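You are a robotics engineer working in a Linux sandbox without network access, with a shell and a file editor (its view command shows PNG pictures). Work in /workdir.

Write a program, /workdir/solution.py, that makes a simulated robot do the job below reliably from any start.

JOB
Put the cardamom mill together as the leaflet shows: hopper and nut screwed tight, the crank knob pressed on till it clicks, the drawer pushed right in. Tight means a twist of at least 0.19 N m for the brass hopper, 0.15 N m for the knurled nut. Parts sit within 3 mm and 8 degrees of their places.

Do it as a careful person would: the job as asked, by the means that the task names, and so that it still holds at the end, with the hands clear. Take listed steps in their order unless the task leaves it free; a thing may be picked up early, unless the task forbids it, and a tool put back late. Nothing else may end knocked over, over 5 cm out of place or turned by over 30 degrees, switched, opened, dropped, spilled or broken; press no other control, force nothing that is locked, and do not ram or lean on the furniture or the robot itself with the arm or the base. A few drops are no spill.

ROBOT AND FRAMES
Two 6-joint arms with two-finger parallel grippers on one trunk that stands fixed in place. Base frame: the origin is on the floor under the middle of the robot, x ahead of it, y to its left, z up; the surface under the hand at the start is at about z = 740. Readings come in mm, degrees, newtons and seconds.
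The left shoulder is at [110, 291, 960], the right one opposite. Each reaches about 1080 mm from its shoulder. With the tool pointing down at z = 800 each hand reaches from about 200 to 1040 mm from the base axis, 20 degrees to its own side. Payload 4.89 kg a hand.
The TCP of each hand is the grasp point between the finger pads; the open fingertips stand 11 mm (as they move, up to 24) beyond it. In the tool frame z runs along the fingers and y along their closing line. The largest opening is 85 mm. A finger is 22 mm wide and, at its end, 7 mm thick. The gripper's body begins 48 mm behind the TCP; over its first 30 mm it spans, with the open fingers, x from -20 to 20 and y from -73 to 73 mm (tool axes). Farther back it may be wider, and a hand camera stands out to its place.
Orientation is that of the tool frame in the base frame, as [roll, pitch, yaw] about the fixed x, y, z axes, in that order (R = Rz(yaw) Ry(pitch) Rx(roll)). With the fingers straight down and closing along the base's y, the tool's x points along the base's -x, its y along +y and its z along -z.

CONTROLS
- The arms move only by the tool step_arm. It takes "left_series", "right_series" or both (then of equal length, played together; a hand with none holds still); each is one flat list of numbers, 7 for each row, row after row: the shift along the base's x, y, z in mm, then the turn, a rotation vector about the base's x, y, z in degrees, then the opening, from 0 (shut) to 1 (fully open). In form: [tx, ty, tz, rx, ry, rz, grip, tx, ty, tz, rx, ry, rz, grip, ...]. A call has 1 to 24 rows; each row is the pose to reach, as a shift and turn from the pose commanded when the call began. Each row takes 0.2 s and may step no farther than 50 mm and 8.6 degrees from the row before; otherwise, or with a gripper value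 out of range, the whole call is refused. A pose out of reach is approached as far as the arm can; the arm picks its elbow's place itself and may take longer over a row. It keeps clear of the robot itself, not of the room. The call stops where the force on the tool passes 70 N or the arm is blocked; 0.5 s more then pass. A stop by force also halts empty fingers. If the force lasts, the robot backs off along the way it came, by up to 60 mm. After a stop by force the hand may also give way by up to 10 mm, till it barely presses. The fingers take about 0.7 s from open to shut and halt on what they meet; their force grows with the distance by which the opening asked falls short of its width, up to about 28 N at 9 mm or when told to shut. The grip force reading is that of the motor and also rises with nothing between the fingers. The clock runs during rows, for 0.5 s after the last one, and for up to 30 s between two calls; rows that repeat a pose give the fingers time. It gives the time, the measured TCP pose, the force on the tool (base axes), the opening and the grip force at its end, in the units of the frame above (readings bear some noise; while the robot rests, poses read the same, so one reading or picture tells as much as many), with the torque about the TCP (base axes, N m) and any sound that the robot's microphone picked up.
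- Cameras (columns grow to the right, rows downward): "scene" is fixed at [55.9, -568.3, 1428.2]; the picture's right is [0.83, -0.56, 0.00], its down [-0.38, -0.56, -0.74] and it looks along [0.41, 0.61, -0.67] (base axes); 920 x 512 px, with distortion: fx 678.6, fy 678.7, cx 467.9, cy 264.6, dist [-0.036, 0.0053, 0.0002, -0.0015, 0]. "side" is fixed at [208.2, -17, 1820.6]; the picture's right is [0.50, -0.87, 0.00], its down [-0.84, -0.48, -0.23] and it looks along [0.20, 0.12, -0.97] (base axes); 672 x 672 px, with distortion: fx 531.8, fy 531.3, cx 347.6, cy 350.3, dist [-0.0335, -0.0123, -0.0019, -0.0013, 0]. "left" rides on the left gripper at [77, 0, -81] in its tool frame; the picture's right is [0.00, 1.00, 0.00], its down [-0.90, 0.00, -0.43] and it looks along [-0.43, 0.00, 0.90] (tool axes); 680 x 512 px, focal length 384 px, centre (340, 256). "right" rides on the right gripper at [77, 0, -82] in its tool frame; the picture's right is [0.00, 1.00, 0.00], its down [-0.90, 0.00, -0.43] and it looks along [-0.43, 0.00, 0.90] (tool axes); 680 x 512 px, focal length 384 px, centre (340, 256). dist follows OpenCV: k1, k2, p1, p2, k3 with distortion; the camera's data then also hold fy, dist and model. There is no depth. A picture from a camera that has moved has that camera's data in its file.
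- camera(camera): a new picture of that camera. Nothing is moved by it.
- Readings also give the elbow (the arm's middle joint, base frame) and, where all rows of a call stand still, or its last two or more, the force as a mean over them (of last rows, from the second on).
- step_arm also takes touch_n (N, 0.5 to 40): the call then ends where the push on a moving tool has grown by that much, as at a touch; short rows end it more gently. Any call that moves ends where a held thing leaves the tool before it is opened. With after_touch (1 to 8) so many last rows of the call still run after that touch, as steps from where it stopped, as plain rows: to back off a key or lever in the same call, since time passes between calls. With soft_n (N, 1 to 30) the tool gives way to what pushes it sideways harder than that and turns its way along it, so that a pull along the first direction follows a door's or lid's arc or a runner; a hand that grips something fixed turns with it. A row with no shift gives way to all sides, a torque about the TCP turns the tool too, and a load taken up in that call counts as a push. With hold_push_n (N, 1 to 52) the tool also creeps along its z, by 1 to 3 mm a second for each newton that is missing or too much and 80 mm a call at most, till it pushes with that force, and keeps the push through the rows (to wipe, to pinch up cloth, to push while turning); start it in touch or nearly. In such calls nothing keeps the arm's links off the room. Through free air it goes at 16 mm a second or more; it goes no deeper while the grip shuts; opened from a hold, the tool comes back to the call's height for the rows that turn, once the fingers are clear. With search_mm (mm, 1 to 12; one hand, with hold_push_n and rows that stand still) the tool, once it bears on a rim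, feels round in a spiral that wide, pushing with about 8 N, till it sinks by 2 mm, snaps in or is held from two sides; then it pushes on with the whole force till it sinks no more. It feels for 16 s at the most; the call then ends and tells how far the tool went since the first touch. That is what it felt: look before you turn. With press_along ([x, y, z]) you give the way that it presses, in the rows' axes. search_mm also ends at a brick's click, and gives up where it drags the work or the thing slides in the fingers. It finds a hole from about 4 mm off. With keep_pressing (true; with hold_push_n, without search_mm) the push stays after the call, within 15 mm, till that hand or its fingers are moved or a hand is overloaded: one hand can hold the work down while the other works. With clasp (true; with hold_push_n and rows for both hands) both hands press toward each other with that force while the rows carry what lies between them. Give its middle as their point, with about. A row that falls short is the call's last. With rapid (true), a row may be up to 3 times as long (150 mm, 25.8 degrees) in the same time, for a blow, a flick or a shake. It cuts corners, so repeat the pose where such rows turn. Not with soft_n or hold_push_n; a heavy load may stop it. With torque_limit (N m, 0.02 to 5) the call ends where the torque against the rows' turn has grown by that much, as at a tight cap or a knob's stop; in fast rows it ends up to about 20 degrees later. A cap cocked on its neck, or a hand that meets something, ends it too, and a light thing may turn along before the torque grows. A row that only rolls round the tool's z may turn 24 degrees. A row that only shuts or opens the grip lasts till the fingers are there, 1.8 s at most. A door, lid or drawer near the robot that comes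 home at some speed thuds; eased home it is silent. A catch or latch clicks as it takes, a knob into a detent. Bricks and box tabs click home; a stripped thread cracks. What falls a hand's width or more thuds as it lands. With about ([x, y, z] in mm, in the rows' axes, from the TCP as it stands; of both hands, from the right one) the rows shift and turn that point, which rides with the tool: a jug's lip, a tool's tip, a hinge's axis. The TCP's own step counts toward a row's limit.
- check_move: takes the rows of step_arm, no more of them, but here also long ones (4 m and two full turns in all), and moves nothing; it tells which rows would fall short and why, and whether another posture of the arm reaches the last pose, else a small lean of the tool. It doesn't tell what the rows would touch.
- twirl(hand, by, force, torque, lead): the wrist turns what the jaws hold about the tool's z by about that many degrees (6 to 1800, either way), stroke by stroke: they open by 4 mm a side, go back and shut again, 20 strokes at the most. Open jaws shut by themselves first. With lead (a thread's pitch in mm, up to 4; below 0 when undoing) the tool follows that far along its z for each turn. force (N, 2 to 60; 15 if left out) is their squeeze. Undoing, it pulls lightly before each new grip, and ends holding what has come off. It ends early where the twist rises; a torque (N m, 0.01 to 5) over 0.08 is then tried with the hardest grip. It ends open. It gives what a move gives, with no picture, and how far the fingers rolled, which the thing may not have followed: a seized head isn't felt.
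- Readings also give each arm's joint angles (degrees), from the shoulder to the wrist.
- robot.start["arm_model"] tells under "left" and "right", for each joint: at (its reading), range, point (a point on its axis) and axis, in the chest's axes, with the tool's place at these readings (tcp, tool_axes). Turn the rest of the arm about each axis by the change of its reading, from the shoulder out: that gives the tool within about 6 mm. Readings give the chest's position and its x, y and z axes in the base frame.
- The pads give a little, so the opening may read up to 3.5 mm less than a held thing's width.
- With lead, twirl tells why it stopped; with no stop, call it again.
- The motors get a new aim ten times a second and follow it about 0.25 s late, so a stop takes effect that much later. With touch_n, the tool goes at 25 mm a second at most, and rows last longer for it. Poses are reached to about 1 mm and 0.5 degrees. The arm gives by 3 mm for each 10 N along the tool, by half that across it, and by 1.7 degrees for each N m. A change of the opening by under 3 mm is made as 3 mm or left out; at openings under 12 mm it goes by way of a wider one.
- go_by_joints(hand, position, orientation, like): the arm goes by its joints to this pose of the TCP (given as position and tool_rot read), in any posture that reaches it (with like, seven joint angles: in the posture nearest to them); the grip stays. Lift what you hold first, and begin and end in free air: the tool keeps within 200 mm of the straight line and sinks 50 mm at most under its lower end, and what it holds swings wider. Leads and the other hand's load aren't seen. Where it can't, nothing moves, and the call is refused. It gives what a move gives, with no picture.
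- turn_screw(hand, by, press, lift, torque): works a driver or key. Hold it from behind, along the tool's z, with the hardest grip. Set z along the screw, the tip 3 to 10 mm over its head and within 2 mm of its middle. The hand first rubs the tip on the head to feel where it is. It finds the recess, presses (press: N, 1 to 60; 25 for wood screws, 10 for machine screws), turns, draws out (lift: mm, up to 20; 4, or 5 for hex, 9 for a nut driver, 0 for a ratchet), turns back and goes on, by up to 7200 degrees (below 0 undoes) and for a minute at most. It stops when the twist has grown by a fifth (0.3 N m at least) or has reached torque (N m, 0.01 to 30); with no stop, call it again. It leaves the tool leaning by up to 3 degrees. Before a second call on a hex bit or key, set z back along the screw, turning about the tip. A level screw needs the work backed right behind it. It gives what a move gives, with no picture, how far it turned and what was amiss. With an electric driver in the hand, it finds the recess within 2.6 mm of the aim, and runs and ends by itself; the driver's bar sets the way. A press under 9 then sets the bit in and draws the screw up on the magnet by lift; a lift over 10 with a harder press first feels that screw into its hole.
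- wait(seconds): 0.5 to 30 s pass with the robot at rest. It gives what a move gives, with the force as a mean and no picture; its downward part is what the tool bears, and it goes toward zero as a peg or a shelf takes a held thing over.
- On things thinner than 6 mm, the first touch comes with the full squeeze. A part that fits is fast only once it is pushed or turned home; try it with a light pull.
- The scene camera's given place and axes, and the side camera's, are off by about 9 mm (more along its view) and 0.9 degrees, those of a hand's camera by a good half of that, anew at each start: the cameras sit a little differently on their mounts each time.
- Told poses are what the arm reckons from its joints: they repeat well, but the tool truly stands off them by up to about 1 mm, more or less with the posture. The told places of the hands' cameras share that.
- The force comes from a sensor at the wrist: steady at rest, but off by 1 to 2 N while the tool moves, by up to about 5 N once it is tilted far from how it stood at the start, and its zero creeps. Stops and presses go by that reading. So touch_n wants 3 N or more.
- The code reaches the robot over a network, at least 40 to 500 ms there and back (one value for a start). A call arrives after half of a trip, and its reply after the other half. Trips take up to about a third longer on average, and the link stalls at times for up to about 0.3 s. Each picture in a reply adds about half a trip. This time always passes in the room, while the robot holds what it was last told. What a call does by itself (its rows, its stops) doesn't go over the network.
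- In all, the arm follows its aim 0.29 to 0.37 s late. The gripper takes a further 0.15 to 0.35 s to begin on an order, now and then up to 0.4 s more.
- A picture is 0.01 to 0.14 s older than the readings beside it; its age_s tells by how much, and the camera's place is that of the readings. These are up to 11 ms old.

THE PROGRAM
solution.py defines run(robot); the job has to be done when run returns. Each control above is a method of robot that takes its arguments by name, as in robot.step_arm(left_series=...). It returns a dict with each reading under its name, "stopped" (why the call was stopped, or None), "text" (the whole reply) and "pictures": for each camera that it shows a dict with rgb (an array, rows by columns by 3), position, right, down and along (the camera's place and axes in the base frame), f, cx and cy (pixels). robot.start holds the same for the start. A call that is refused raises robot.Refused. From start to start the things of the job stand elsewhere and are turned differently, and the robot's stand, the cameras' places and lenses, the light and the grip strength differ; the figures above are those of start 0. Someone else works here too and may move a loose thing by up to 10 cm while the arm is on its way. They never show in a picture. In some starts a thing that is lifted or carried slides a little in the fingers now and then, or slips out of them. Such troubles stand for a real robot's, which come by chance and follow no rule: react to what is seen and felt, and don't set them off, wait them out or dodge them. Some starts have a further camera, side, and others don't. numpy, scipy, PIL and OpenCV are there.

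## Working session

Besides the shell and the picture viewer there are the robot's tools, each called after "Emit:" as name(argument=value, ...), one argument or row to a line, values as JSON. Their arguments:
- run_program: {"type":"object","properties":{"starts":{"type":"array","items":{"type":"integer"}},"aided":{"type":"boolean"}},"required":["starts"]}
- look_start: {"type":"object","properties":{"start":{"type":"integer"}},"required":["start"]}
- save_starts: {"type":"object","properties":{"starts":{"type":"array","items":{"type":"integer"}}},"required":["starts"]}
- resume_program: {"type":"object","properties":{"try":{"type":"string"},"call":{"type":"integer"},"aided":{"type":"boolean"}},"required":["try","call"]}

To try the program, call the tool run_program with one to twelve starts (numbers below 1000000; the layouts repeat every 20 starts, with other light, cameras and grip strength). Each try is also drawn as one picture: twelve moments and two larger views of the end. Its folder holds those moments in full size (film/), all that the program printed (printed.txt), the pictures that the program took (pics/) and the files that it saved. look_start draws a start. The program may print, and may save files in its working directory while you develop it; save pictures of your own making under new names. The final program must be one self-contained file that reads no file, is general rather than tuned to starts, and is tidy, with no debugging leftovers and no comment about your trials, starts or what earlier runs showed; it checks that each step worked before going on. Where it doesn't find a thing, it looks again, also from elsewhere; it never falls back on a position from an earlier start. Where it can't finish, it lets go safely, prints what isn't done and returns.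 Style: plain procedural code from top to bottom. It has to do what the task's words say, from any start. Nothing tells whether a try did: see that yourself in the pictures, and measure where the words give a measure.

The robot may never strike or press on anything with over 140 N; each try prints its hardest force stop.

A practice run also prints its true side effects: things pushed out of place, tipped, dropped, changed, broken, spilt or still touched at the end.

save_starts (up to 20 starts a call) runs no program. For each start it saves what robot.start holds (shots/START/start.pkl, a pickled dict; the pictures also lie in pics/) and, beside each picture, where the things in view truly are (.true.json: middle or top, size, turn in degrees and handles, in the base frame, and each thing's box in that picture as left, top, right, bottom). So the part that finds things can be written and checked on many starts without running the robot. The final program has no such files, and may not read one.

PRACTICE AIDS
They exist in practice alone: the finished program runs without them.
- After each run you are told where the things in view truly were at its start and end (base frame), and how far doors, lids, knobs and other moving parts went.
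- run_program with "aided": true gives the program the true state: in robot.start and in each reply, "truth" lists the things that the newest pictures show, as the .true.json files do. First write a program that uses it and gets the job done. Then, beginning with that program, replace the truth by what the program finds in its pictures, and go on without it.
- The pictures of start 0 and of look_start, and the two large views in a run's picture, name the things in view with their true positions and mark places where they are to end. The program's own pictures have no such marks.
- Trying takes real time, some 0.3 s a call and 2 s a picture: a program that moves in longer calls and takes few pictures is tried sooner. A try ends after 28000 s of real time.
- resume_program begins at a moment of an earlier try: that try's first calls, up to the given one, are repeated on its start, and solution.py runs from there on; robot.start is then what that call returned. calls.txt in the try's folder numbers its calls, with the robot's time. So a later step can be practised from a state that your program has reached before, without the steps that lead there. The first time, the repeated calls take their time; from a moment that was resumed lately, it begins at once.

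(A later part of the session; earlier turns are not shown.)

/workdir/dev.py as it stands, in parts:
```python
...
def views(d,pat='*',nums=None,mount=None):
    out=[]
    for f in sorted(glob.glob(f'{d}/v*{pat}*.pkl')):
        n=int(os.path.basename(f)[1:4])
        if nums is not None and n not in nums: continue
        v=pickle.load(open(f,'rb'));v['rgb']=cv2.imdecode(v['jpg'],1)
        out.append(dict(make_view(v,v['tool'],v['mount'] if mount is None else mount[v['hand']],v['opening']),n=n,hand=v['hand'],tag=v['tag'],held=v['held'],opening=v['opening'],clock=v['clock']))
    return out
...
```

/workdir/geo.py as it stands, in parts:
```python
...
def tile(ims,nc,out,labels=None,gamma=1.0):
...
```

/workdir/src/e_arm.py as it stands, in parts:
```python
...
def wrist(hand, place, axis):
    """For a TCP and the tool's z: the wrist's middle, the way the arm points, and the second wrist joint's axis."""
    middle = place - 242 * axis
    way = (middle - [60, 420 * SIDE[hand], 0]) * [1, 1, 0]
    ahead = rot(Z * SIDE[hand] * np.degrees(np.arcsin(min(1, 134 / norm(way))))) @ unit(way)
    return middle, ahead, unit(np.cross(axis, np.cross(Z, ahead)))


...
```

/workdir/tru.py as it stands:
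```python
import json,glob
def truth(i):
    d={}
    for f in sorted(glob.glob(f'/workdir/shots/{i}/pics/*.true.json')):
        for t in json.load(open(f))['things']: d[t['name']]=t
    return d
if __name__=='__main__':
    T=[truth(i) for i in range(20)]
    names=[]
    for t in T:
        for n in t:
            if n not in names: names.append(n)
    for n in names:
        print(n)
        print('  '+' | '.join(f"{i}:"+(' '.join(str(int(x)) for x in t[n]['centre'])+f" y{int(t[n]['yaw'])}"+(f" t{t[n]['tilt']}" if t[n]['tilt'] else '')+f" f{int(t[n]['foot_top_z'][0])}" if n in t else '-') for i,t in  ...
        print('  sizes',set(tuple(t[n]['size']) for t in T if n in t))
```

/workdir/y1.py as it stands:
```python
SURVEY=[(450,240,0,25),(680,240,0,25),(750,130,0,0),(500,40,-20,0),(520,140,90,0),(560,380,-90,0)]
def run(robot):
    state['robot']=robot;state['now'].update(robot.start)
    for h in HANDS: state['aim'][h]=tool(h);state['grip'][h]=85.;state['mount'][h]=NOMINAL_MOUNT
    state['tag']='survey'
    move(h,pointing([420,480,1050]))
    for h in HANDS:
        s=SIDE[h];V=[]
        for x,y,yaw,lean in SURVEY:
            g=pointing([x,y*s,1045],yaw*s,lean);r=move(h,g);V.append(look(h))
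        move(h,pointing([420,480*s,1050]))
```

Emit:
run_program(
  starts=[100,101,102,103,104,105,106,107,108,109,110,111],
)

```text
start 100: the program ran to its end; ended at 61 s after 29 calls; force stops 0; side effects: none; picture: runs/024_start100/film.png
truly, at the start (base frame, mm): mill cabinet middle [482.0, 92.0, 783.0], turned -84.0 degrees; mill shaft middle [515.0, -83.0, 815.0], turned -90.0 degrees; cone burr middle [578.0, -221.0, 753.0], turned -50.0 degrees; ring burr middle [544.0, 286.0, 761.0], turned -132.0 degrees; bearing ring middle [438.0, 275.0, 757.0], turned -95.0 degrees; hopper lid middle [304.0, 429.0, 755.0], turned -54.0 degrees; crank arm middle [368.0, -220.0, 760.0], turned 47.0 degrees; thick washer middle [365.0, -83.0, 760.0], turned -90.0 degrees; mill drawer middle [268.0, 311.0, 767.0], turned 116.0 degrees; brass hopper middle [508.0, 477.0, 769.0], turned -60.0 degrees; knurled nut middle [429.0, -100.0, 757.0], turned 13.0 degrees; crank knob middle [440.0, -167.0, 767.0], turned 90.0 degrees; leaflet middle [721.0, 98.0, 873.0], turned -83.0 degrees; bamboo board middle [405.0, 335.0, 745.0], turned -90.0 degrees; draining board middle [405.0, -125.0, 753.0], turned -90.0 degrees
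truly, at the end (base frame, mm): mill cabinet middle [482.0, 92.0, 783.0], turned -84.0 degrees; mill shaft middle [515.0, -83.0, 815.0], turned -90.0 degrees; cone burr middle [578.0, -221.0, 753.0], turned -50.0 degrees; ring burr middle [544.0, 286.0, 761.0], turned -132.0 degrees; bearing ring middle [438.0, 275.0, 757.0], turned -95.0 degrees; hopper lid middle [304.0, 429.0, 755.0], turned -54.0 degrees; crank arm middle [368.0, -220.0, 760.0], turned 47.0 degrees; thick washer middle [365.0, -83.0, 760.0], turned -90.0 degrees; mill drawer middle [268.0, 311.0, 767.0], turned 116.0 degrees; brass hopper middle [508.0, 477.0, 769.0], turned -60.0 degrees; knurled nut middle [429.0, -100.0, 757.0], turned 13.0 degrees; crank knob middle [440.0, -167.0, 767.0], turned 90.0 degrees; bamboo board middle [405.0, 335.0, 745.0], turned -90.0 degrees

start 101: the program ran to its end; ended at 50 s after 29 calls; force stops 0; side effects: none; picture: runs/024_start101/film.png
truly, at the start (base frame, mm): mill cabinet middle [484.0, 44.0, 783.0], turned 174.0 degrees; mill shaft middle [515.0, -133.0, 815.0], turned -90.0 degrees; cone burr middle [389.0, -239.0, 763.0], turned -95.0 degrees; ring burr middle [516.0, 254.0, 761.0], turned 93.0 degrees; bearing ring middle [416.0, 233.0, 757.0], turned -91.0 degrees; hopper lid middle [406.0, 314.0, 755.0], turned -22.0 degrees; crank arm middle [304.0, -279.0, 759.0], turned -126.0 degrees; thick washer middle [365.0, -133.0, 760.0], turned -90.0 degrees; mill drawer middle [276.0, 206.0, 767.0], turned 72.0 degrees; brass hopper middle [502.0, 325.0, 779.0], turned 89.0 degrees; knurled nut middle [412.0, -142.0, 757.0], turned -155.0 degrees; crank knob middle [400.0, -284.0, 753.0], turned 180.0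 degrees; bamboo board middle [396.0, 281.0, 745.0], turned -91.0 degrees; leaflet middle [718.0, 124.0, 873.0], turned -101.0 degrees; draining board middle [405.0, -175.0, 753.0], turned -90.0 degrees
truly, at the end (base frame, mm): mill cabinet middle [484.0, 44.0, 783.0], turned 174.0 degrees; mill shaft middle [515.0, -133.0, 815.0], turned -90.0 degrees; cone burr middle [389.0, -239.0, 763.0], turned -95.0 degrees; ring burr middle [516.0, 254.0, 761.0], turned 93.0 degrees; bearing ring middle [416.0, 233.0, 757.0], turned -91.0 degrees; hopper lid middle [406.0, 314.0, 755.0], turned -22.0 degrees; crank arm middle [304.0, -279.0, 759.0], turned -126.0 degrees; thick washer middle [365.0, -133.0, 760.0], turned -90.0 degrees; mill drawer middle [276.0, 206.0, 767.0], turned 72.0 degrees; brass hopper middle [502.0, 325.0, 779.0], turned 89.0 degrees; knurled nut middle [412.0, -142.0, 757.0], turned -155.0 degrees; crank knob middle [400.0, -284.0, 753.0], turned 180.0 degrees; bamboo board middle [396.0, 281.0, 745.0], turned -91.0 degrees; draining board middle [405.0, -175.0, 753.0], turned -90.0 degrees

start 102: the program ran to its end; ended at 50 s after 29 calls; force stops 0; side effects: none; picture: runs/024_start102/film.png
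truly, at the start (base frame, mm): mill cabinet middle [535.0, 23.0, 783.0], turned 10.0 degrees; mill shaft middle [550.0, -148.0, 815.0], turned -93.0 degrees; cone burr middle [416.0, -297.0, 751.0], turned 172.0 degrees; ring burr middle [556.0, 267.0, 761.0], turned -165.0 degrees; bearing ring middle [404.0, 233.0, 757.0], turned -78.0 degrees; hopper lid middle [407.0, 431.0, 745.0], turned -5.0 degrees; crank arm middle [614.0, -249.0, 757.0], turned -51.0 degrees; thick washer middle [400.0, -140.0, 760.0], turned -93.0 degrees; mill drawer middle [326.0, 363.0, 767.0], turned 1.0 degrees; brass hopper middle [565.0, 396.0, 776.0], turned -20.0 degrees; knurled nut middle [452.0, -144.0, 757.0], turned -137.0 degrees; crank knob middle [471.0, -228.0, 767.0], turned 87.0 degrees; draining board middle [438.0, -184.0, 753.0], turned -93.0 degrees; leaflet middle [787.0, 45.0, 873.0], turned -89.0 degrees; bamboo board middle [455.0, 285.0, 745.0], turned -90.0 degrees
truly, at the end (base frame, mm): mill cabinet middle [535.0, 23.0, 783.0], turned 10.0 degrees; mill shaft middle [550.0, -148.0, 815.0], turned -93.0 degrees; cone burr middle [416.0, -297.0, 751.0], turned 172.0 degrees; ring burr middle [556.0, 267.0, 761.0], turned -165.0 degrees; bearing ring middle [404.0, 233.0, 757.0], turned -78.0 degrees; hopper lid middle [407.0, 431.0, 745.0], turned -5.0 degrees; crank arm middle [614.0, -249.0, 757.0], turned -51.0 degrees; thick washer middle [400.0, -140.0, 760.0], turned -93.0 degrees; mill drawer middle [326.0, 363.0, 767.0], turned 1.0 degrees; brass hopper middle [565.0, 396.0, 776.0], turned -20.0 degrees; knurled nut middle [452.0, -144.0, 757.0], turned -137.0 degrees; crank knob middle [471.0, -228.0, 767.0], turned 87.0 degrees; bamboo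 board middle [455.0, 285.0, 745.0], turned -90.0 degrees; draining board middle [438.0, -184.0, 753.0], turned -93.0 degrees

start 103: the program ran to its end; ended at 51 s after 29 calls; force stops 0; side effects: none; picture: runs/024_start103/film.png
truly, at the start (base frame, mm): mill cabinet middle [677.0, -21.0, 783.0], turned 67.0 degrees; mill shaft middle [715.0, -183.0, 815.0], turned -90.0 degrees; cone burr middle [705.0, -352.0, 753.0], turned 105.0 degrees; ring burr middle [714.0, 188.0, 761.0], turned -88.0 degrees; bearing ring middle [641.0, 213.0, 757.0], turned 7.0 degrees; hopper lid middle [607.0, 314.0, 755.0], turned -13.0 degrees; crank arm middle [515.0, -324.0, 752.0], turned 1.0 degrees; thick washer middle [565.0, -183.0, 760.0], turned -90.0 degrees; mill drawer middle [487.0, 222.0, 767.0], turned 151.0 degrees; brass hopper middle [712.0, 281.0, 779.0], turned 92.0 degrees; knurled nut middle [566.0, -251.0, 757.0], turned -50.0 degrees; crank knob middle [643.0, -321.0, 758.0], turned -86.0 degrees; bamboo board middle [608.0, 233.0, 745.0], turned -88.0 degrees; draining board middle [605.0, -225.0, 753.0], turned -90.0 degrees; leaflet middle [948.0, 37.0, 873.0], turned -102.0 degrees
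truly, at the end (base frame, mm): mill cabinet middle [677.0, -21.0, 783.0], turned 67.0 degrees; mill shaft middle [715.0, -183.0, 815.0], turned -90.0 degrees; cone burr middle [705.0, -352.0, 753.0], turned 105.0 degrees; ring burr middle [714.0, 188.0, 761.0], turned -88.0 degrees; bearing ring middle [641.0, 213.0, 757.0], turned 7.0 degrees; hopper lid middle [607.0, 314.0, 755.0], turned -13.0 degrees; crank arm middle [515.0, -324.0, 752.0], turned 1.0 degrees; thick washer middle [565.0, -183.0, 760.0], turned -90.0 degrees; mill drawer middle [487.0, 222.0, 767.0], turned 151.0 degrees; brass hopper middle [712.0, 281.0, 779.0], turned 92.0 degrees; knurled nut middle [566.0, -251.0, 757.0], turned -50.0 degrees; crank knob middle [643.0, -321.0, 758.0], turned -86.0 degrees; bamboo board middle [608.0, 233.0, 745.0], turned -88.0 degrees; draining board middle [605.0, -225.0, 753.0], turned -90.0 degrees

start 104: the program ran to its end; ended at 52 s after 29 calls; force stops 0; side effects: none; picture: runs/024_start104/film.png
truly, at the start (base frame, mm): mill cabinet middle [493.0, -3.0, 783.0], turned -161.0 degrees; mill shaft middle [515.0, -183.0, 815.0], turned -90.0 degrees; cone burr middle [366.0, -332.0, 753.0], turned 6.0 degrees; ring burr middle [562.0, 168.0, 759.0], turned -155.0 degrees; bearing ring middle [442.0, 183.0, 757.0], turned -59.0 degrees; hopper lid middle [383.0, 308.0, 755.0], turned 110.0 degrees; crank arm middle [312.0, -286.0, 762.0], turned -106.0 degrees; thick washer middle [365.0, -183.0, 760.0], turned -90.0 degrees; mill drawer middle [267.0, 148.0, 767.0], turned -94.0 degrees; brass hopper middle [519.0, 258.0, 779.0], turned 83.0 degrees; knurled nut middle [434.0, -215.0, 757.0], turned -172.0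 degrees; crank knob middle [476.0, -322.0, 757.0], turned -85.0 degrees; bamboo board middle [410.0, 225.0, 745.0], turned -97.0 degrees; leaflet middle [742.0, -4.0, 873.0], turned -96.0 degrees; draining board middle [405.0, -225.0, 753.0], turned -90.0 degrees
truly, at the end (base frame, mm): mill cabinet middle [493.0, -3.0, 783.0], turned -161.0 degrees; mill shaft middle [515.0, -183.0, 815.0], turned -90.0 degrees; cone burr middle [366.0, -332.0, 753.0], turned 6.0 degrees; ring burr middle [562.0, 168.0, 759.0], turned -155.0 degrees; bearing ring middle [442.0, 183.0, 757.0], turned -59.0 degrees; hopper lid middle [383.0, 308.0, 755.0], turned 110.0 degrees; crank arm middle [312.0, -286.0, 762.0], turned -106.0 degrees; thick washer middle [365.0, -183.0, 760.0], turned -90.0 degrees; mill drawer middle [267.0, 148.0, 767.0], turned -94.0 degrees; brass hopper middle [519.0, 258.0, 779.0], turned 83.0 degrees; knurled nut middle [434.0, -215.0, 757.0], turned -172.0 degrees; crank knob middle [476.0, -322.0, 757.0], turned -85.0 degrees; bamboo board middle [410.0, 225.0, 745.0], turned -97.0 degrees; draining board middle [405.0, -225.0, 753.0], turned -90.0 degrees

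start 105: the program ran to its end; ended at 60 s after 29 calls; force stops 0; side effects: none; picture: runs/024_start105/film.png
truly, at the start (base frame, mm): mill cabinet middle [533.0, -39.0, 783.0], turned -62.0 degrees; mill shaft middle [565.0, -233.0, 815.0], turned -90.0 degrees; cone burr middle [414.0, -383.0, 753.0], turned -131.0 degrees; ring burr middle [662.0, 225.0, 751.0], turned -5.0 degrees; bearing ring middle [467.0, 163.0, 757.0], turned 173.0 degrees; hopper lid middle [347.0, 250.0, 755.0], turned -59.0 degrees; crank arm middle [530.0, -389.0, 758.0], turned 98.0 degrees; thick washer middle [415.0, -233.0, 760.0], turned -90.0 degrees; mill drawer middle [323.0, 117.0, 767.0], turned -96.0 degrees; brass hopper middle [551.0, 332.0, 769.0], turned -49.0 degrees; knurled nut middle [490.0, -233.0, 757.0], turned 90.0 degrees; crank knob middle [474.0, -339.0, 763.0], turned -60.0 degrees; bamboo board middle [452.0, 187.0, 745.0], turned -85.0 degrees; draining board middle [455.0, -275.0, 753.0], turned -90.0 degrees; leaflet middle [758.0, -38.0, 873.0], turned -91.0 degrees
truly, at the end (base frame, mm): mill cabinet middle [533.0, -39.0, 783.0], turned -62.0 degrees; mill shaft middle [565.0, -233.0, 815.0], turned -90.0 degrees; cone burr middle [414.0, -383.0, 753.0], turned -131.0 degrees; ring burr middle [662.0, 225.0, 751.0], turned -5.0 degrees; bearing ring middle [467.0, 163.0, 757.0], turned 173.0 degrees; hopper lid middle [347.0, 250.0, 755.0], turned -59.0 degrees; crank arm middle [530.0, -389.0, 758.0], turned 98.0 degrees; thick washer middle [415.0, -233.0, 760.0], turned -90.0 degrees; mill drawer middle [323.0, 117.0, 767.0], turned -96.0 degrees; brass hopper middle [551.0, 332.0, 769.0], turned -49.0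 degrees; knurled nut middle [490.0, -233.0, 757.0], turned 90.0 degrees; crank knob middle [474.0, -339.0, 763.0], turned -60.0 degrees; draining board middle [455.0, -275.0, 753.0], turned -90.0 degrees; bamboo board middle [452.0, 187.0, 745.0], turned -85.0 degrees

start 106: the program ran to its end; ended at 55 s after 29 calls; force stops 0; side effects: none; picture: runs/024_start106/film.png
truly, at the start (base frame, mm): mill cabinet middle [604.0, -51.0, 783.0], turned -87.0 degrees; mill shaft middle [615.0, -183.0, 815.0], turned -90.0 degrees; cone burr middle [542.0, -323.0, 753.0], turned -2.0 degrees; ring burr middle [700.0, 323.0, 751.0], turned 135.0 degrees; bearing ring middle [489.0, 204.0, 757.0], turned 82.0 degrees; hopper lid middle [415.0, 342.0, 753.0], turned -53.0 degrees; crank arm middle [477.0, -339.0, 758.0], turned -103.0 degrees; thick washer middle [465.0, -183.0, 760.0], turned -90.0 degrees; mill drawer middle [388.0, 218.0, 767.0], turned 95.0 degrees; brass hopper middle [568.0, 351.0, 774.0], turned -81.0 degrees; knurled nut middle [512.0, -214.0, 757.0], turned -18.0 degrees; crank knob middle [540.0, -267.0, 767.0], turned 90.0 degrees; bamboo board middle [495.0, 232.0, 745.0], turned -95.0 degrees; draining board middle [505.0, -225.0, 753.0], turned -90.0 degrees; leaflet middle [806.0, -31.0, 873.0], turned -90.0 degrees
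truly, at the end (base frame, mm): mill cabinet middle [604.0, -51.0, 783.0], turned -87.0 degrees; mill shaft middle [615.0, -183.0, 815.0], turned -90.0 degrees; cone burr middle [542.0, -323.0, 753.0], turned -2.0 degrees; ring burr middle [700.0, 323.0, 751.0], turned 135.0 degrees; bearing ring middle [489.0, 204.0, 757.0], turned 82.0 degrees; hopper lid middle [415.0, 342.0, 753.0], turned -53.0 degrees; crank arm middle [477.0, -339.0, 758.0], turned -103.0 degrees; thick washer middle [465.0, -183.0, 760.0], turned -90.0 degrees; mill drawer middle [388.0, 218.0, 767.0], turned 95.0 degrees; brass hopper middle [568.0, 351.0, 774.0], turned -81.0 degrees; knurled nut middle [512.0, -214.0, 757.0], turned -18.0 degrees; crank knob middle [540.0, -267.0, 767.0], turned 90.0 degrees; bamboo board middle [495.0, 232.0, 745.0], turned -95.0 degrees; draining board middle [505.0, -225.0, 753.0], turned -90.0 degrees

start 107: the program ran to its end; ended at 58 s after 29 calls; force stops 0; side effects: none; picture: runs/024_start107/film.png
truly, at the start (base frame, mm): mill cabinet middle [570.0, 8.0, 783.0], turned -117.0 degrees; mill shaft middle [615.0, -183.0, 815.0], turned -90.0 degrees; cone burr middle [639.0, -278.0, 763.0], turned -95.0 degrees; ring burr middle [671.0, 280.0, 751.0], turned 44.0 degrees; bearing ring middle [490.0, 189.0, 757.0], turned -100.0 degrees; hopper lid middle [477.0, 398.0, 745.0], turned 104.0 degrees; crank arm middle [460.0, -344.0, 752.0], turned 10.0 degrees; thick washer middle [465.0, -183.0, 760.0], turned -90.0 degrees; mill drawer middle [364.0, 229.0, 767.0], turned -147.0 degrees; brass hopper middle [590.0, 266.0, 779.0], turned 80.0 degrees; knurled nut middle [556.0, -217.0, 757.0], turned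 79.0 degrees; crank knob middle [506.0, -273.0, 763.0], turned -58.0 degrees; draining board middle [505.0, -225.0, 753.0], turned -90.0 degrees; bamboo board middle [479.0, 240.0, 745.0], turned -100.0 degrees; leaflet middle [845.0, -83.0, 873.0], turned -71.0 degrees
truly, at the end (base frame, mm): mill cabinet middle [570.0, 8.0, 783.0], turned -117.0 degrees; mill shaft middle [615.0, -183.0, 815.0], turned -90.0 degrees; cone burr middle [639.0, -278.0, 763.0], turned -95.0 degrees; ring burr middle [671.0, 280.0, 751.0], turned 44.0 degrees; bearing ring middle [490.0, 189.0, 757.0], turned -100.0 degrees; hopper lid middle [477.0, 398.0, 745.0], turned 104.0 degrees; crank arm middle [460.0, -344.0, 752.0], turned 10.0 degrees; thick washer middle [465.0, -183.0, 760.0], turned -90.0 degrees; mill drawer middle [364.0, 229.0, 767.0], turned -147.0 degrees; brass hopper middle [590.0, 266.0, 779.0], turned 80.0 degrees; knurled nut middle [556.0, -217.0, 757.0], turned 79.0 degrees; crank knob middle [506.0, -273.0, 763.0], turned -58.0 degrees; bamboo board middle [479.0, 240.0, 745.0], turned -100.0 degrees; draining board middle [505.0, -225.0, 753.0], turned -90.0 degrees

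start 108: the program ran to its end; ended at 58 s after 29 calls; force stops 0; side effects: none; picture: runs/024_start108/film.png
truly, at the start (base frame, mm): mill cabinet middle [522.0, 62.0, 783.0], turned -6.0 degrees; mill shaft middle [515.0, -83.0, 815.0], turned -90.0 degrees; cone burr middle [473.0, -246.0, 753.0], turned -47.0 degrees; ring burr middle [563.0, 456.0, 751.0], turned -167.0 degrees; bearing ring middle [273.0, 345.0, 757.0], turned -97.0 degrees; hopper lid middle [465.0, 505.0, 745.0], turned -48.0 degrees; crank arm middle [556.0, -224.0, 752.0], turned 0.0 degrees; thick washer middle [365.0, -83.0, 760.0], turned -90.0 degrees; mill drawer middle [305.0, 231.0, 766.0], turned -161.0 degrees; brass hopper middle [510.0, 380.0, 779.0], turned 90.0 degrees; knurled nut middle [403.0, -155.0, 757.0], turned 10.0 degrees; crank knob middle [395.0, -244.0, 753.0], turned 140.0 degrees; leaflet middle [742.0, 45.0, 873.0], turned -95.0 degrees; draining board middle [405.0, -125.0, 753.0], turned -90.0 degrees; bamboo board middle [405.0, 335.0, 745.0], turned -90.0 degrees
truly, at the end (base frame, mm): mill cabinet middle [522.0, 62.0, 783.0], turned -6.0 degrees; mill shaft middle [515.0, -83.0, 815.0], turned -90.0 degrees; cone burr middle [473.0, -246.0, 753.0], turned -47.0 degrees; ring burr middle [563.0, 456.0, 751.0], turned -167.0 degrees; bearing ring middle [273.0, 345.0, 757.0], turned -97.0 degrees; hopper lid middle [465.0, 505.0, 745.0], turned -48.0 degrees; crank arm middle [556.0, -224.0, 752.0], turned 0.0 degrees; thick washer middle [365.0, -83.0, 760.0], turned -90.0 degrees; mill drawer middle [305.0, 231.0, 766.0], turned -161.0 degrees; brass hopper middle [510.0, 380.0, 779.0], turned 90.0 degrees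; knurled nut middle [403.0, -155.0, 757.0], turned 10.0 degrees; crank knob middle [395.0, -244.0, 753.0], turned 140.0 degrees; bamboo board middle [405.0, 335.0, 745.0], turned -90.0 degrees

start 109: the program ran to its end; ended at 52 s after 29 calls; force stops 0; side effects: none; picture: runs/024_start109/film.png
truly, at the start (base frame, mm): mill cabinet middle [598.0, -5.0, 783.0], turned -65.0 degrees; mill shaft middle [615.0, -183.0, 815.0], turned -90.0 degrees; cone burr middle [583.0, -271.0, 763.0], turned -124.0 degrees; ring burr middle [684.0, 266.0, 751.0], turned -90.0 degrees; bearing ring middle [553.0, 176.0, 757.0], turned -69.0 degrees; hopper lid middle [580.0, 378.0, 745.0], turned 93.0 degrees; crank arm middle [503.0, -305.0, 762.0], turned -84.0 degrees; thick washer middle [465.0, -183.0, 760.0], turned -90.0 degrees; mill drawer middle [398.0, 225.0, 767.0], turned 57.0 degrees; brass hopper middle [610.0, 280.0, 779.0], turned 90.0 degrees; knurled nut middle [527.0, -224.0, 757.0], turned 168.0 degrees; crank knob middle [554.0, -339.0, 753.0], turned -90.0 degrees; draining board middle [505.0, -225.0, 753.0], turned -90.0 degrees; bamboo board middle [505.0, 235.0, 745.0], turned -90.0 degrees; leaflet middle [855.0, -22.0, 873.0], turned -82.0 degrees
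truly, at the end (base frame, mm): mill cabinet middle [598.0, -5.0, 783.0], turned -65.0 degrees; mill shaft middle [615.0, -183.0, 815.0], turned -90.0 degrees; cone burr middle [583.0, -271.0, 763.0], turned -124.0 degrees; ring burr middle [684.0, 266.0, 751.0], turned -90.0 degrees; bearing ring middle [553.0, 176.0, 757.0], turned -69.0 degrees; hopper lid middle [580.0, 378.0, 745.0], turned 93.0 degrees; crank arm middle [503.0, -305.0, 762.0], turned -84.0 degrees; thick washer middle [465.0, -183.0, 760.0], turned -90.0 degrees; mill drawer middle [398.0, 225.0, 767.0], turned 57.0 degrees; brass hopper middle [610.0, 280.0, 779.0], turned 90.0 degrees; knurled nut middle [527.0, -224.0, 757.0], turned 168.0 degrees; crank knob middle [554.0, -339.0, 753.0], turned -90.0 degrees; bamboo board middle [505.0, 235.0, 745.0], turned -90.0 degrees; draining board middle [505.0, -225.0, 753.0], turned -90.0 degrees

start 110: the program ran to its end; ended at 50 s after 29 calls; force stops 0; side effects: none; picture: runs/024_start110/film.png
truly, at the start (base frame, mm): mill cabinet middle [515.0, 33.0, 783.0], turned 3.0 degrees; mill shaft middle [531.0, -140.0, 815.0], turned -93.0 degrees; cone burr middle [349.0, -272.0, 758.0], turned -28.0 degrees; ring burr middle [590.0, 362.0, 751.0], turned -83.0 degrees; bearing ring middle [437.0, 219.0, 757.0], turned -20.0 degrees; hopper lid middle [410.0, 453.0, 745.0], turned 29.0 degrees; crank arm middle [560.0, -277.0, 752.0], turned 15.0 degrees; thick washer middle [381.0, -133.0, 760.0], turned -93.0 degrees; mill drawer middle [275.0, 222.0, 767.0], turned -166.0 degrees; brass hopper middle [482.0, 308.0, 779.0], turned -165.0 degrees; knurled nut middle [427.0, -173.0, 757.0], turned 173.0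 degrees; crank knob middle [439.0, -331.0, 753.0], turned 110.0 degrees; bamboo board middle [405.0, 285.0, 745.0], turned -90.0 degrees; draining board middle [419.0, -177.0, 753.0], turned -93.0 degrees; leaflet middle [754.0, 69.0, 873.0], turned -83.0 degrees
truly, at the end (base frame, mm): mill cabinet middle [515.0, 33.0, 783.0], turned 3.0 degrees; mill shaft middle [531.0, -140.0, 815.0], turned -93.0 degrees; cone burr middle [349.0, -272.0, 758.0], turned -28.0 degrees; ring burr middle [590.0, 362.0, 751.0], turned -83.0 degrees; bearing ring middle [437.0, 219.0, 757.0], turned -20.0 degrees; hopper lid middle [410.0, 453.0, 745.0], turned 29.0 degrees; crank arm middle [560.0, -277.0, 752.0], turned 15.0 degrees; thick washer middle [381.0, -133.0, 760.0], turned -93.0 degrees; mill drawer middle [275.0, 222.0, 767.0], turned -166.0 degrees; brass hopper middle [482.0, 308.0, 779.0], turned -165.0 degrees; knurled nut middle [427.0, -173.0, 757.0], turned 173.0 degrees; crank knob middle [439.0, -331.0, 753.0], turned 110.0 degrees; bamboo board middle [405.0, 285.0, 745.0], turned -90.0 degrees; draining board middle [419.0, -177.0, 753.0], turned -93.0 degrees

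start 111: the program ran to its end; ended at 52 s after 29 calls; force stops 0; side effects: none; picture: runs/024_start111/film.png
truly, at the start (base frame, mm): mill cabinet middle [475.0, -41.0, 783.0], turned -33.0 degrees; mill shaft middle [515.0, -233.0, 815.0], turned -90.0 degrees; cone burr middle [445.0, -381.0, 753.0], turned 26.0 degrees; ring burr middle [541.0, 166.0, 761.0], turned 41.0 degrees; bearing ring middle [425.0, 137.0, 757.0], turned -90.0 degrees; hopper lid middle [371.0, 356.0, 745.0], turned -14.0 degrees; crank arm middle [379.0, -384.0, 758.0], turned -77.0 degrees; thick washer middle [365.0, -233.0, 760.0], turned -90.0 degrees; mill drawer middle [304.0, 182.0, 767.0], turned 28.0 degrees; brass hopper middle [481.0, 320.0, 769.0], turned 161.0 degrees; knurled nut middle [440.0, -233.0, 757.0], turned 90.0 degrees; crank knob middle [440.0, -317.0, 767.0], turned 90.0 degrees; leaflet middle [709.0, 22.0, 873.0], turned -96.0 degrees; bamboo board middle [405.0, 185.0, 745.0], turned -90.0 degrees; draining board middle [405.0, -275.0, 753.0], turned -90.0 degrees
truly, at the end (base frame, mm): mill cabinet middle [475.0, -41.0, 783.0], turned -33.0 degrees; mill shaft middle [515.0, -233.0, 815.0], turned -90.0 degrees; cone burr middle [445.0, -381.0, 753.0], turned 26.0 degrees; ring burr middle [541.0, 166.0, 761.0], turned 41.0 degrees; bearing ring middle [425.0, 137.0, 757.0], turned -90.0 degrees; hopper lid middle [371.0, 356.0, 745.0], turned -14.0 degrees; crank arm middle [379.0, -384.0, 758.0], turned -77.0 degrees; thick washer middle [365.0, -233.0, 760.0], turned -90.0 degrees; mill drawer middle [304.0, 182.0, 767.0], turned 28.0 degrees; brass hopper middle [481.0, 320.0, 769.0], turned 161.0 degrees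; knurled nut middle [440.0, -233.0, 757.0], turned 90.0 degrees; crank knob middle [440.0, -317.0, 767.0], turned 90.0 degrees; draining board middle [405.0, -275.0, 753.0], turned -90.0 degrees; bamboo board middle [405.0, 185.0, 745.0], turned -90.0 degrees
```

Emit:
run_program(
  starts=[112,113,114,115,116,117,118,119],
)

```text
start 112: the program ran to its end; ended at 55 s after 29 calls; force stops 0; side effects: none; picture: runs/025_start112/film.png
truly, at the start (base frame, mm): mill cabinet middle [725.0, 7.0, 783.0], turned 173.0 degrees; mill shaft middle [715.0, -183.0, 815.0], turned -90.0 degrees; cone burr middle [485.0, -324.0, 753.0], turned 164.0 degrees; ring burr middle [718.0, 175.0, 761.0], turned 76.0 degrees; bearing ring middle [623.0, 186.0, 757.0], turned -90.0 degrees; hopper lid middle [621.0, 348.0, 751.0], turned -92.0 degrees; crank arm middle [772.0, -327.0, 752.0], turned 2.0 degrees; thick washer middle [565.0, -183.0, 760.0], turned -90.0 degrees; mill drawer middle [503.0, 168.0, 767.0], turned -4.0 degrees; brass hopper middle [708.0, 279.0, 779.0], turned 90.0 degrees; knurled nut middle [605.0, -259.0, 757.0], turned 9.0 degrees; crank knob middle [611.0, -338.0, 753.0], turned -154.0 degrees; bamboo board middle [603.0, 234.0, 745.0], turned -90.0 degrees; draining board middle [605.0, -225.0, 753.0], turned -90.0 degrees
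truly, at the end (base frame, mm): mill cabinet middle [725.0, 7.0, 783.0], turned 173.0 degrees; mill shaft middle [715.0, -183.0, 815.0], turned -90.0 degrees; cone burr middle [485.0, -324.0, 753.0], turned 164.0 degrees; ring burr middle [718.0, 175.0, 761.0], turned 76.0 degrees; bearing ring middle [623.0, 186.0, 757.0], turned -90.0 degrees; hopper lid middle [621.0, 348.0, 751.0], turned -92.0 degrees; crank arm middle [772.0, -327.0, 752.0], turned 2.0 degrees; thick washer middle [565.0, -183.0, 760.0], turned -90.0 degrees; mill drawer middle [503.0, 168.0, 767.0], turned -4.0 degrees; brass hopper middle [708.0, 279.0, 779.0], turned 90.0 degrees; knurled nut middle [605.0, -259.0, 757.0], turned 9.0 degrees; crank knob middle [611.0, -338.0, 753.0], turned -154.0 degrees; bamboo board middle [603.0, 234.0, 745.0], turned -90.0 degrees; draining board middle [605.0, -225.0, 753.0], turned -90.0 degrees

start 113: the program ran to its end; ended at 60 s after 29 calls; force stops 0; side effects: none; picture: runs/025_start113/film.png
truly, at the start (base frame, mm): mill cabinet middle [618.0, 28.0, 783.0], turned -170.0 degrees; mill shaft middle [615.0, -133.0, 815.0], turned -90.0 degrees; cone burr middle [499.0, -280.0, 753.0], turned -16.0 degrees; ring burr middle [666.0, 228.0, 757.0], turned 115.0 degrees; bearing ring middle [540.0, 262.0, 757.0], turned 15.0 degrees; hopper lid middle [494.0, 345.0, 755.0], turned 171.0 degrees; crank arm middle [386.0, -263.0, 762.0], turned -33.0 degrees; thick washer middle [465.0, -133.0, 760.0], turned -90.0 degrees; mill drawer middle [391.0, 285.0, 767.0], turned -166.0 degrees; brass hopper middle [576.0, 376.0, 776.0], turned -77.0 degrees; knurled nut middle [541.0, -167.0, 757.0], turned -107.0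 degrees; crank knob middle [549.0, -230.0, 763.0], turned -92.0 degrees; bamboo board middle [506.0, 270.0, 745.0], turned -93.0 degrees; draining board middle [505.0, -175.0, 753.0], turned -90.0 degrees; leaflet middle [838.0, 138.0, 873.0], turned -88.0 degrees
truly, at the end (base frame, mm): mill cabinet middle [618.0, 28.0, 783.0], turned -170.0 degrees; mill shaft middle [615.0, -133.0, 815.0], turned -90.0 degrees; cone burr middle [499.0, -280.0, 753.0], turned -16.0 degrees; ring burr middle [666.0, 228.0, 757.0], turned 115.0 degrees; bearing ring middle [540.0, 262.0, 757.0], turned 15.0 degrees; hopper lid middle [494.0, 345.0, 755.0], turned 171.0 degrees; crank arm middle [386.0, -263.0, 762.0], turned -33.0 degrees; thick washer middle [465.0, -133.0, 760.0], turned -90.0 degrees; mill drawer middle [391.0, 285.0, 767.0], turned -166.0 degrees; brass hopper middle [576.0, 376.0, 776.0], turned -77.0 degrees; knurled nut middle [541.0, -167.0, 757.0], turned -107.0 degrees; crank knob middle [549.0, -230.0, 763.0], turned -92.0 degrees; bamboo board middle [506.0, 270.0, 745.0], turned -93.0 degrees; draining board middle [505.0, -175.0, 753.0], turned -90.0 degrees

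start 114: the program ran to its end; ended at 65 s after 29 calls; force stops 0; side effects: none; picture: runs/025_start114/film.png
truly, at the start (base frame, mm): mill cabinet middle [511.0, 4.0, 783.0], turned -84.0 degrees; mill shaft middle [565.0, -183.0, 815.0], turned -90.0 degrees; cone burr middle [489.0, -344.0, 751.0], turned 169.0 degrees; ring burr middle [622.0, 329.0, 756.0], turned -138.0 degrees; bearing ring middle [339.0, 138.0, 757.0], turned -154.0 degrees; hopper lid middle [417.0, 407.0, 745.0], turned 69.0 degrees; crank arm middle [407.0, -328.0, 752.0], turned 175.0 degrees; thick washer middle [415.0, -183.0, 760.0], turned -90.0 degrees; mill drawer middle [477.0, 178.0, 767.0], turned 15.0 degrees; brass hopper middle [513.0, 293.0, 779.0], turned 135.0 degrees; knurled nut middle [490.0, -183.0, 757.0], turned 90.0 degrees; crank knob middle [490.0, -267.0, 767.0], turned 90.0 degrees; leaflet middle [739.0, -55.0, 873.0], turned -89.0 degrees; draining board middle [455.0, -225.0, 753.0], turned -90.0 degrees; bamboo board middle [456.0, 224.0, 745.0], turned -87.0 degrees
truly, at the end (base frame, mm): mill cabinet middle [511.0, 4.0, 783.0], turned -84.0 degrees; mill shaft middle [565.0, -183.0, 815.0], turned -90.0 degrees; cone burr middle [489.0, -344.0, 751.0], turned 169.0 degrees; ring burr middle [622.0, 329.0, 756.0], turned -138.0 degrees; bearing ring middle [339.0, 138.0, 757.0], turned -154.0 degrees; hopper lid middle [417.0, 407.0, 745.0], turned 69.0 degrees; crank arm middle [407.0, -328.0, 752.0], turned 175.0 degrees; thick washer middle [415.0, -183.0, 760.0], turned -90.0 degrees; mill drawer middle [477.0, 178.0, 767.0], turned 15.0 degrees; brass hopper middle [513.0, 293.0, 779.0], turned 135.0 degrees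; knurled nut middle [490.0, -183.0, 757.0], turned 90.0 degrees; crank knob middle [490.0, -267.0, 767.0], turned 90.0 degrees; draining board middle [455.0, -225.0, 753.0], turned -90.0 degrees; bamboo board middle [456.0, 224.0, 745.0], turned -87.0 degrees

start 115: the program ran to its end; ended at 52 s after 29 calls; force stops 0; side effects: none; picture: runs/025_start115/film.png
truly, at the start (base frame, mm): mill cabinet middle [504.0, 84.0, 783.0], turned -129.0 degrees; mill shaft middle [568.0, -92.0, 815.0], turned -89.0 degrees; cone burr middle [598.0, -201.0, 763.0], turned 90.0 degrees; ring burr middle [549.0, 340.0, 761.0], turned 73.0 degrees; bearing ring middle [397.0, 265.0, 757.0], turned 92.0 degrees; hopper lid middle [466.0, 436.0, 753.0], turned -151.0 degrees; crank arm middle [349.0, -177.0, 770.0], turned 102.0 degrees; thick washer middle [418.0, -95.0, 760.0], turned -89.0 degrees; mill drawer middle [320.0, 420.0, 767.0], turned -145.0 degrees; brass hopper middle [566.0, 476.0, 769.0], turned 144.0 degrees; knurled nut middle [493.0, -94.0, 757.0], turned 91.0 degrees; crank knob middle [495.0, -178.0, 767.0], turned 91.0 degrees; leaflet middle [798.0, 63.0, 873.0], turned -97.0 degrees; draining board middle [459.0, -136.0, 753.0], turned -89.0 degrees; bamboo board middle [455.0, 335.0, 745.0], turned -90.0 degrees
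truly, at the end (base frame, mm): mill cabinet middle [504.0, 84.0, 783.0], turned -129.0 degrees; mill shaft middle [568.0, -92.0, 815.0], turned -89.0 degrees; cone burr middle [598.0, -201.0, 763.0], turned 90.0 degrees; ring burr middle [549.0, 340.0, 761.0], turned 73.0 degrees; bearing ring middle [397.0, 265.0, 757.0], turned 92.0 degrees; hopper lid middle [466.0, 436.0, 753.0], turned -151.0 degrees; crank arm middle [349.0, -177.0, 770.0], turned 102.0 degrees; thick washer middle [418.0, -95.0, 760.0], turned -89.0 degrees; mill drawer middle [320.0, 420.0, 767.0], turned -145.0 degrees; brass hopper middle [566.0, 476.0, 769.0], turned 144.0 degrees; knurled nut middle [493.0, -94.0, 757.0], turned 91.0 degrees; crank knob middle [495.0, -178.0, 767.0], turned 91.0 degrees; bamboo board middle [455.0, 335.0, 745.0], turned -90.0 degrees

start 116: the program ran to its end; ended at 54 s after 29 calls; force stops 0; side effects: none; picture: runs/025_start116/film.png
truly, at the start (base frame, mm): mill cabinet middle [538.0, -111.0, 783.0], turned -54.0 degrees; mill shaft middle [565.0, -283.0, 815.0], turned -90.0 degrees; cone burr middle [379.0, -441.0, 753.0], turned 129.0 degrees; ring burr middle [589.0, 101.0, 761.0], turned 156.0 degrees; bearing ring middle [475.0, 87.0, 757.0], turned -90.0 degrees; hopper lid middle [353.0, 212.0, 755.0], turned 2.0 degrees; crank arm middle [573.0, -426.0, 758.0], turned 164.0 degrees; thick washer middle [415.0, -283.0, 760.0], turned -90.0 degrees; mill drawer middle [351.0, 74.0, 767.0], turned 69.0 degrees; brass hopper middle [539.0, 241.0, 777.0], turned -18.0 degrees; knurled nut middle [492.0, -268.0, 757.0], turned -97.0 degrees; crank knob middle [418.0, -387.0, 763.0], turned -121.0 degrees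; bamboo board middle [455.0, 135.0, 745.0], turned -90.0 degrees; leaflet middle [801.0, -167.0, 873.0], turned -82.0 degrees; draining board middle [455.0, -325.0, 753.0], turned -90.0 degrees
truly, at the end (base frame, mm): mill cabinet middle [538.0, -111.0, 783.0], turned -54.0 degrees; mill shaft middle [565.0, -283.0, 815.0], turned -90.0 degrees; cone burr middle [379.0, -441.0, 753.0], turned 129.0 degrees; ring burr middle [589.0, 101.0, 761.0], turned 156.0 degrees; bearing ring middle [475.0, 87.0, 757.0], turned -90.0 degrees; hopper lid middle [353.0, 212.0, 755.0], turned 2.0 degrees; crank arm middle [573.0, -426.0, 758.0], turned 164.0 degrees; thick washer middle [415.0, -283.0, 760.0], turned -90.0 degrees; mill drawer middle [351.0, 74.0, 767.0], turned 69.0 degrees; brass hopper middle [539.0, 241.0, 777.0], turned -18.0 degrees; knurled nut middle [492.0, -268.0, 757.0], turned -97.0 degrees; crank knob middle [418.0, -387.0, 763.0], turned -121.0 degrees; draining board middle [455.0, -325.0, 753.0], turned -90.0 degrees

start 117: the program ran to its end; ended at 55 s after 29 calls; force stops 0; side effects: none; picture: runs/025_start117/film.png
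truly, at the start (base frame, mm): mill cabinet middle [488.0, -53.0, 783.0], turned -104.0 degrees; mill shaft middle [505.0, -244.0, 815.0], turned -91.0 degrees; cone burr middle [578.0, -332.0, 753.0], turned -116.0 degrees; ring burr middle [566.0, 147.0, 757.0], turned -97.0 degrees; bearing ring middle [425.0, 137.0, 757.0], turned -90.0 degrees; hopper lid middle [414.0, 300.0, 751.0], turned -60.0 degrees; crank arm middle [486.0, -413.0, 752.0], turned -21.0 degrees; thick washer middle [355.0, -242.0, 760.0], turned -91.0 degrees; mill drawer middle [280.0, 189.0, 767.0], turned 47.0 degrees; brass hopper middle [515.0, 311.0, 774.0], turned 164.0 degrees; knurled nut middle [404.0, -272.0, 757.0], turned -162.0 degrees; crank knob middle [364.0, -338.0, 763.0], turned -20.0 degrees; leaflet middle [754.0, -77.0, 873.0], turned -81.0 degrees; draining board middle [394.0, -285.0, 753.0], turned -91.0 degrees; bamboo board middle [405.0, 185.0, 745.0], turned -90.0 degrees
truly, at the end (base frame, mm): mill cabinet middle [488.0, -53.0, 783.0], turned -104.0 degrees; mill shaft middle [505.0, -244.0, 815.0], turned -91.0 degrees; cone burr middle [578.0, -332.0, 753.0], turned -116.0 degrees; ring burr middle [566.0, 147.0, 757.0], turned -97.0 degrees; bearing ring middle [425.0, 137.0, 757.0], turned -90.0 degrees; hopper lid middle [414.0, 300.0, 751.0], turned -60.0 degrees; crank arm middle [486.0, -413.0, 752.0], turned -21.0 degrees; thick washer middle [355.0, -242.0, 760.0], turned -91.0 degrees; mill drawer middle [280.0, 189.0, 767.0], turned 47.0 degrees; brass hopper middle [515.0, 311.0, 774.0], turned 164.0 degrees; knurled nut middle [404.0, -272.0, 757.0], turned -162.0 degrees; crank knob middle [364.0, -338.0, 763.0], turned -20.0 degrees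; draining board middle [394.0, -285.0, 753.0], turned -91.0 degrees; bamboo board middle [405.0, 185.0, 745.0], turned -90.0 degrees

start 118: the program ran to its end; ended at 54 s after 29 calls; force stops 0; side effects: none; picture: runs/025_start118/film.png
truly, at the start (base frame, mm): mill cabinet middle [449.0, -59.0, 783.0], turned -85.0 degrees; mill shaft middle [515.0, -233.0, 815.0], turned -90.0 degrees; cone burr middle [369.0, -386.0, 752.0], turned -26.0 degrees; ring burr middle [565.0, 155.0, 758.0], turned 55.0 degrees; bearing ring middle [425.0, 137.0, 757.0], turned -90.0 degrees; hopper lid middle [416.0, 286.0, 753.0], turned 80.0 degrees; crank arm middle [539.0, -322.0, 762.0], turned 47.0 degrees; thick washer middle [365.0, -233.0, 760.0], turned -90.0 degrees; mill drawer middle [280.0, 157.0, 767.0], turned 25.0 degrees; brass hopper middle [510.0, 230.0, 779.0], turned 90.0 degrees; knurled nut middle [454.0, -275.0, 757.0], turned -1.0 degrees; crank knob middle [428.0, -390.0, 753.0], turned -31.0 degrees; leaflet middle [734.0, -152.0, 873.0], turned -84.0 degrees; draining board middle [405.0, -275.0, 753.0], turned -90.0 degrees; bamboo board middle [405.0, 185.0, 745.0], turned -90.0 degrees
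truly, at the end (base frame, mm): mill cabinet middle [449.0, -59.0, 783.0], turned -85.0 degrees; mill shaft middle [515.0, -233.0, 815.0], turned -90.0 degrees; cone burr middle [369.0, -386.0, 752.0], turned -26.0 degrees; ring burr middle [565.0, 155.0, 758.0], turned 55.0 degrees; bearing ring middle [425.0, 137.0, 757.0], turned -90.0 degrees; hopper lid middle [416.0, 286.0, 753.0], turned 80.0 degrees; crank arm middle [539.0, -322.0, 762.0], turned 47.0 degrees; thick washer middle [365.0, -233.0, 760.0], turned -90.0 degrees; mill drawer middle [280.0, 157.0, 767.0], turned 25.0 degrees; brass hopper middle [510.0, 230.0, 779.0], turned 90.0 degrees; knurled nut middle [454.0, -275.0, 757.0], turned -1.0 degrees; crank knob middle [428.0, -390.0, 753.0], turned -31.0 degrees; draining board middle [405.0, -275.0, 753.0], turned -90.0 degrees; bamboo board middle [405.0, 185.0, 745.0], turned -90.0 degrees

start 119: the program ran to its end; ended at 56 s after 29 calls; force stops 0; side effects: none; picture: runs/025_start119/film.png
truly, at the start (base frame, mm): mill cabinet middle [759.0, -30.0, 783.0], turned 9.0 degrees; mill shaft middle [843.0, -188.0, 815.0], turned -93.0 degrees; cone burr middle [802.0, -361.0, 753.0], turned -112.0 degrees; ring burr middle [830.0, 194.0, 761.0], turned 113.0 degrees; bearing ring middle [543.0, 140.0, 755.0], turned 155.0 degrees; hopper lid middle [685.0, 389.0, 745.0], turned 94.0 degrees; crank arm middle [620.0, -361.0, 752.0], turned -22.0 degrees; thick washer middle [693.0, -181.0, 760.0], turned -93.0 degrees; mill drawer middle [661.0, 196.0, 767.0], turned -106.0 degrees; brass hopper middle [810.0, 309.0, 779.0], turned -44.0 degrees; knurled nut middle [738.0, -172.0, 757.0], turned -73.0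 degrees; crank knob middle [800.0, -300.0, 763.0], turned -95.0 degrees; bamboo board middle [695.0, 232.0, 745.0], turned -92.0 degrees; draining board middle [731.0, -225.0, 753.0], turned -93.0 degrees
truly, at the end (base frame, mm): mill cabinet middle [759.0, -30.0, 783.0], turned 9.0 degrees; mill shaft middle [843.0, -188.0, 815.0], turned -93.0 degrees; cone burr middle [802.0, -361.0, 753.0], turned -112.0 degrees; ring burr middle [830.0, 194.0, 761.0], turned 113.0 degrees; bearing ring middle [543.0, 140.0, 755.0], turned 155.0 degrees; hopper lid middle [685.0, 389.0, 745.0], turned 94.0 degrees; crank arm middle [620.0, -361.0, 752.0], turned -22.0 degrees; thick washer middle [693.0, -181.0, 760.0], turned -93.0 degrees; mill drawer middle [661.0, 196.0, 767.0], turned -106.0 degrees; brass hopper middle [810.0, 309.0, 779.0], turned -44.0 degrees; knurled nut middle [738.0, -172.0, 757.0], turned -73.0 degrees; crank knob middle [800.0, -300.0, 763.0], turned -95.0 degrees
```

```bash
cd /workdir; ls runs | tail -22 | tr '\n' ' '; df -h . | tail -1
```

```text
023_start2 023_start3 024_start100 024_start101 024_start102 024_start103 024_start104 024_start105 024_start106 024_start107 024_start108 024_start109 024_start110 024_start111 025_start112 025_start113 025_start114 025_start115 025_start116 025_start117 025_start118 025_start119 /dev/vda        252G  2.4G   79G   3% /
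```

```bash
cd /workdir
cat > t3.py <<'EOF'
from dev import *
ims=[]
for i in range(20):
    V=views(glob.glob(f'runs/*start{100+i}')[0],nums=[10]);ims.append(cv2.resize(V[0]['rgb'],(400,301),interpolation=cv2.INTER_AREA))
tile(ims,5,'v/a.png',[str(i) for i in range(20)])
EOF
python3 t3.py
```

```text
(no output)
```

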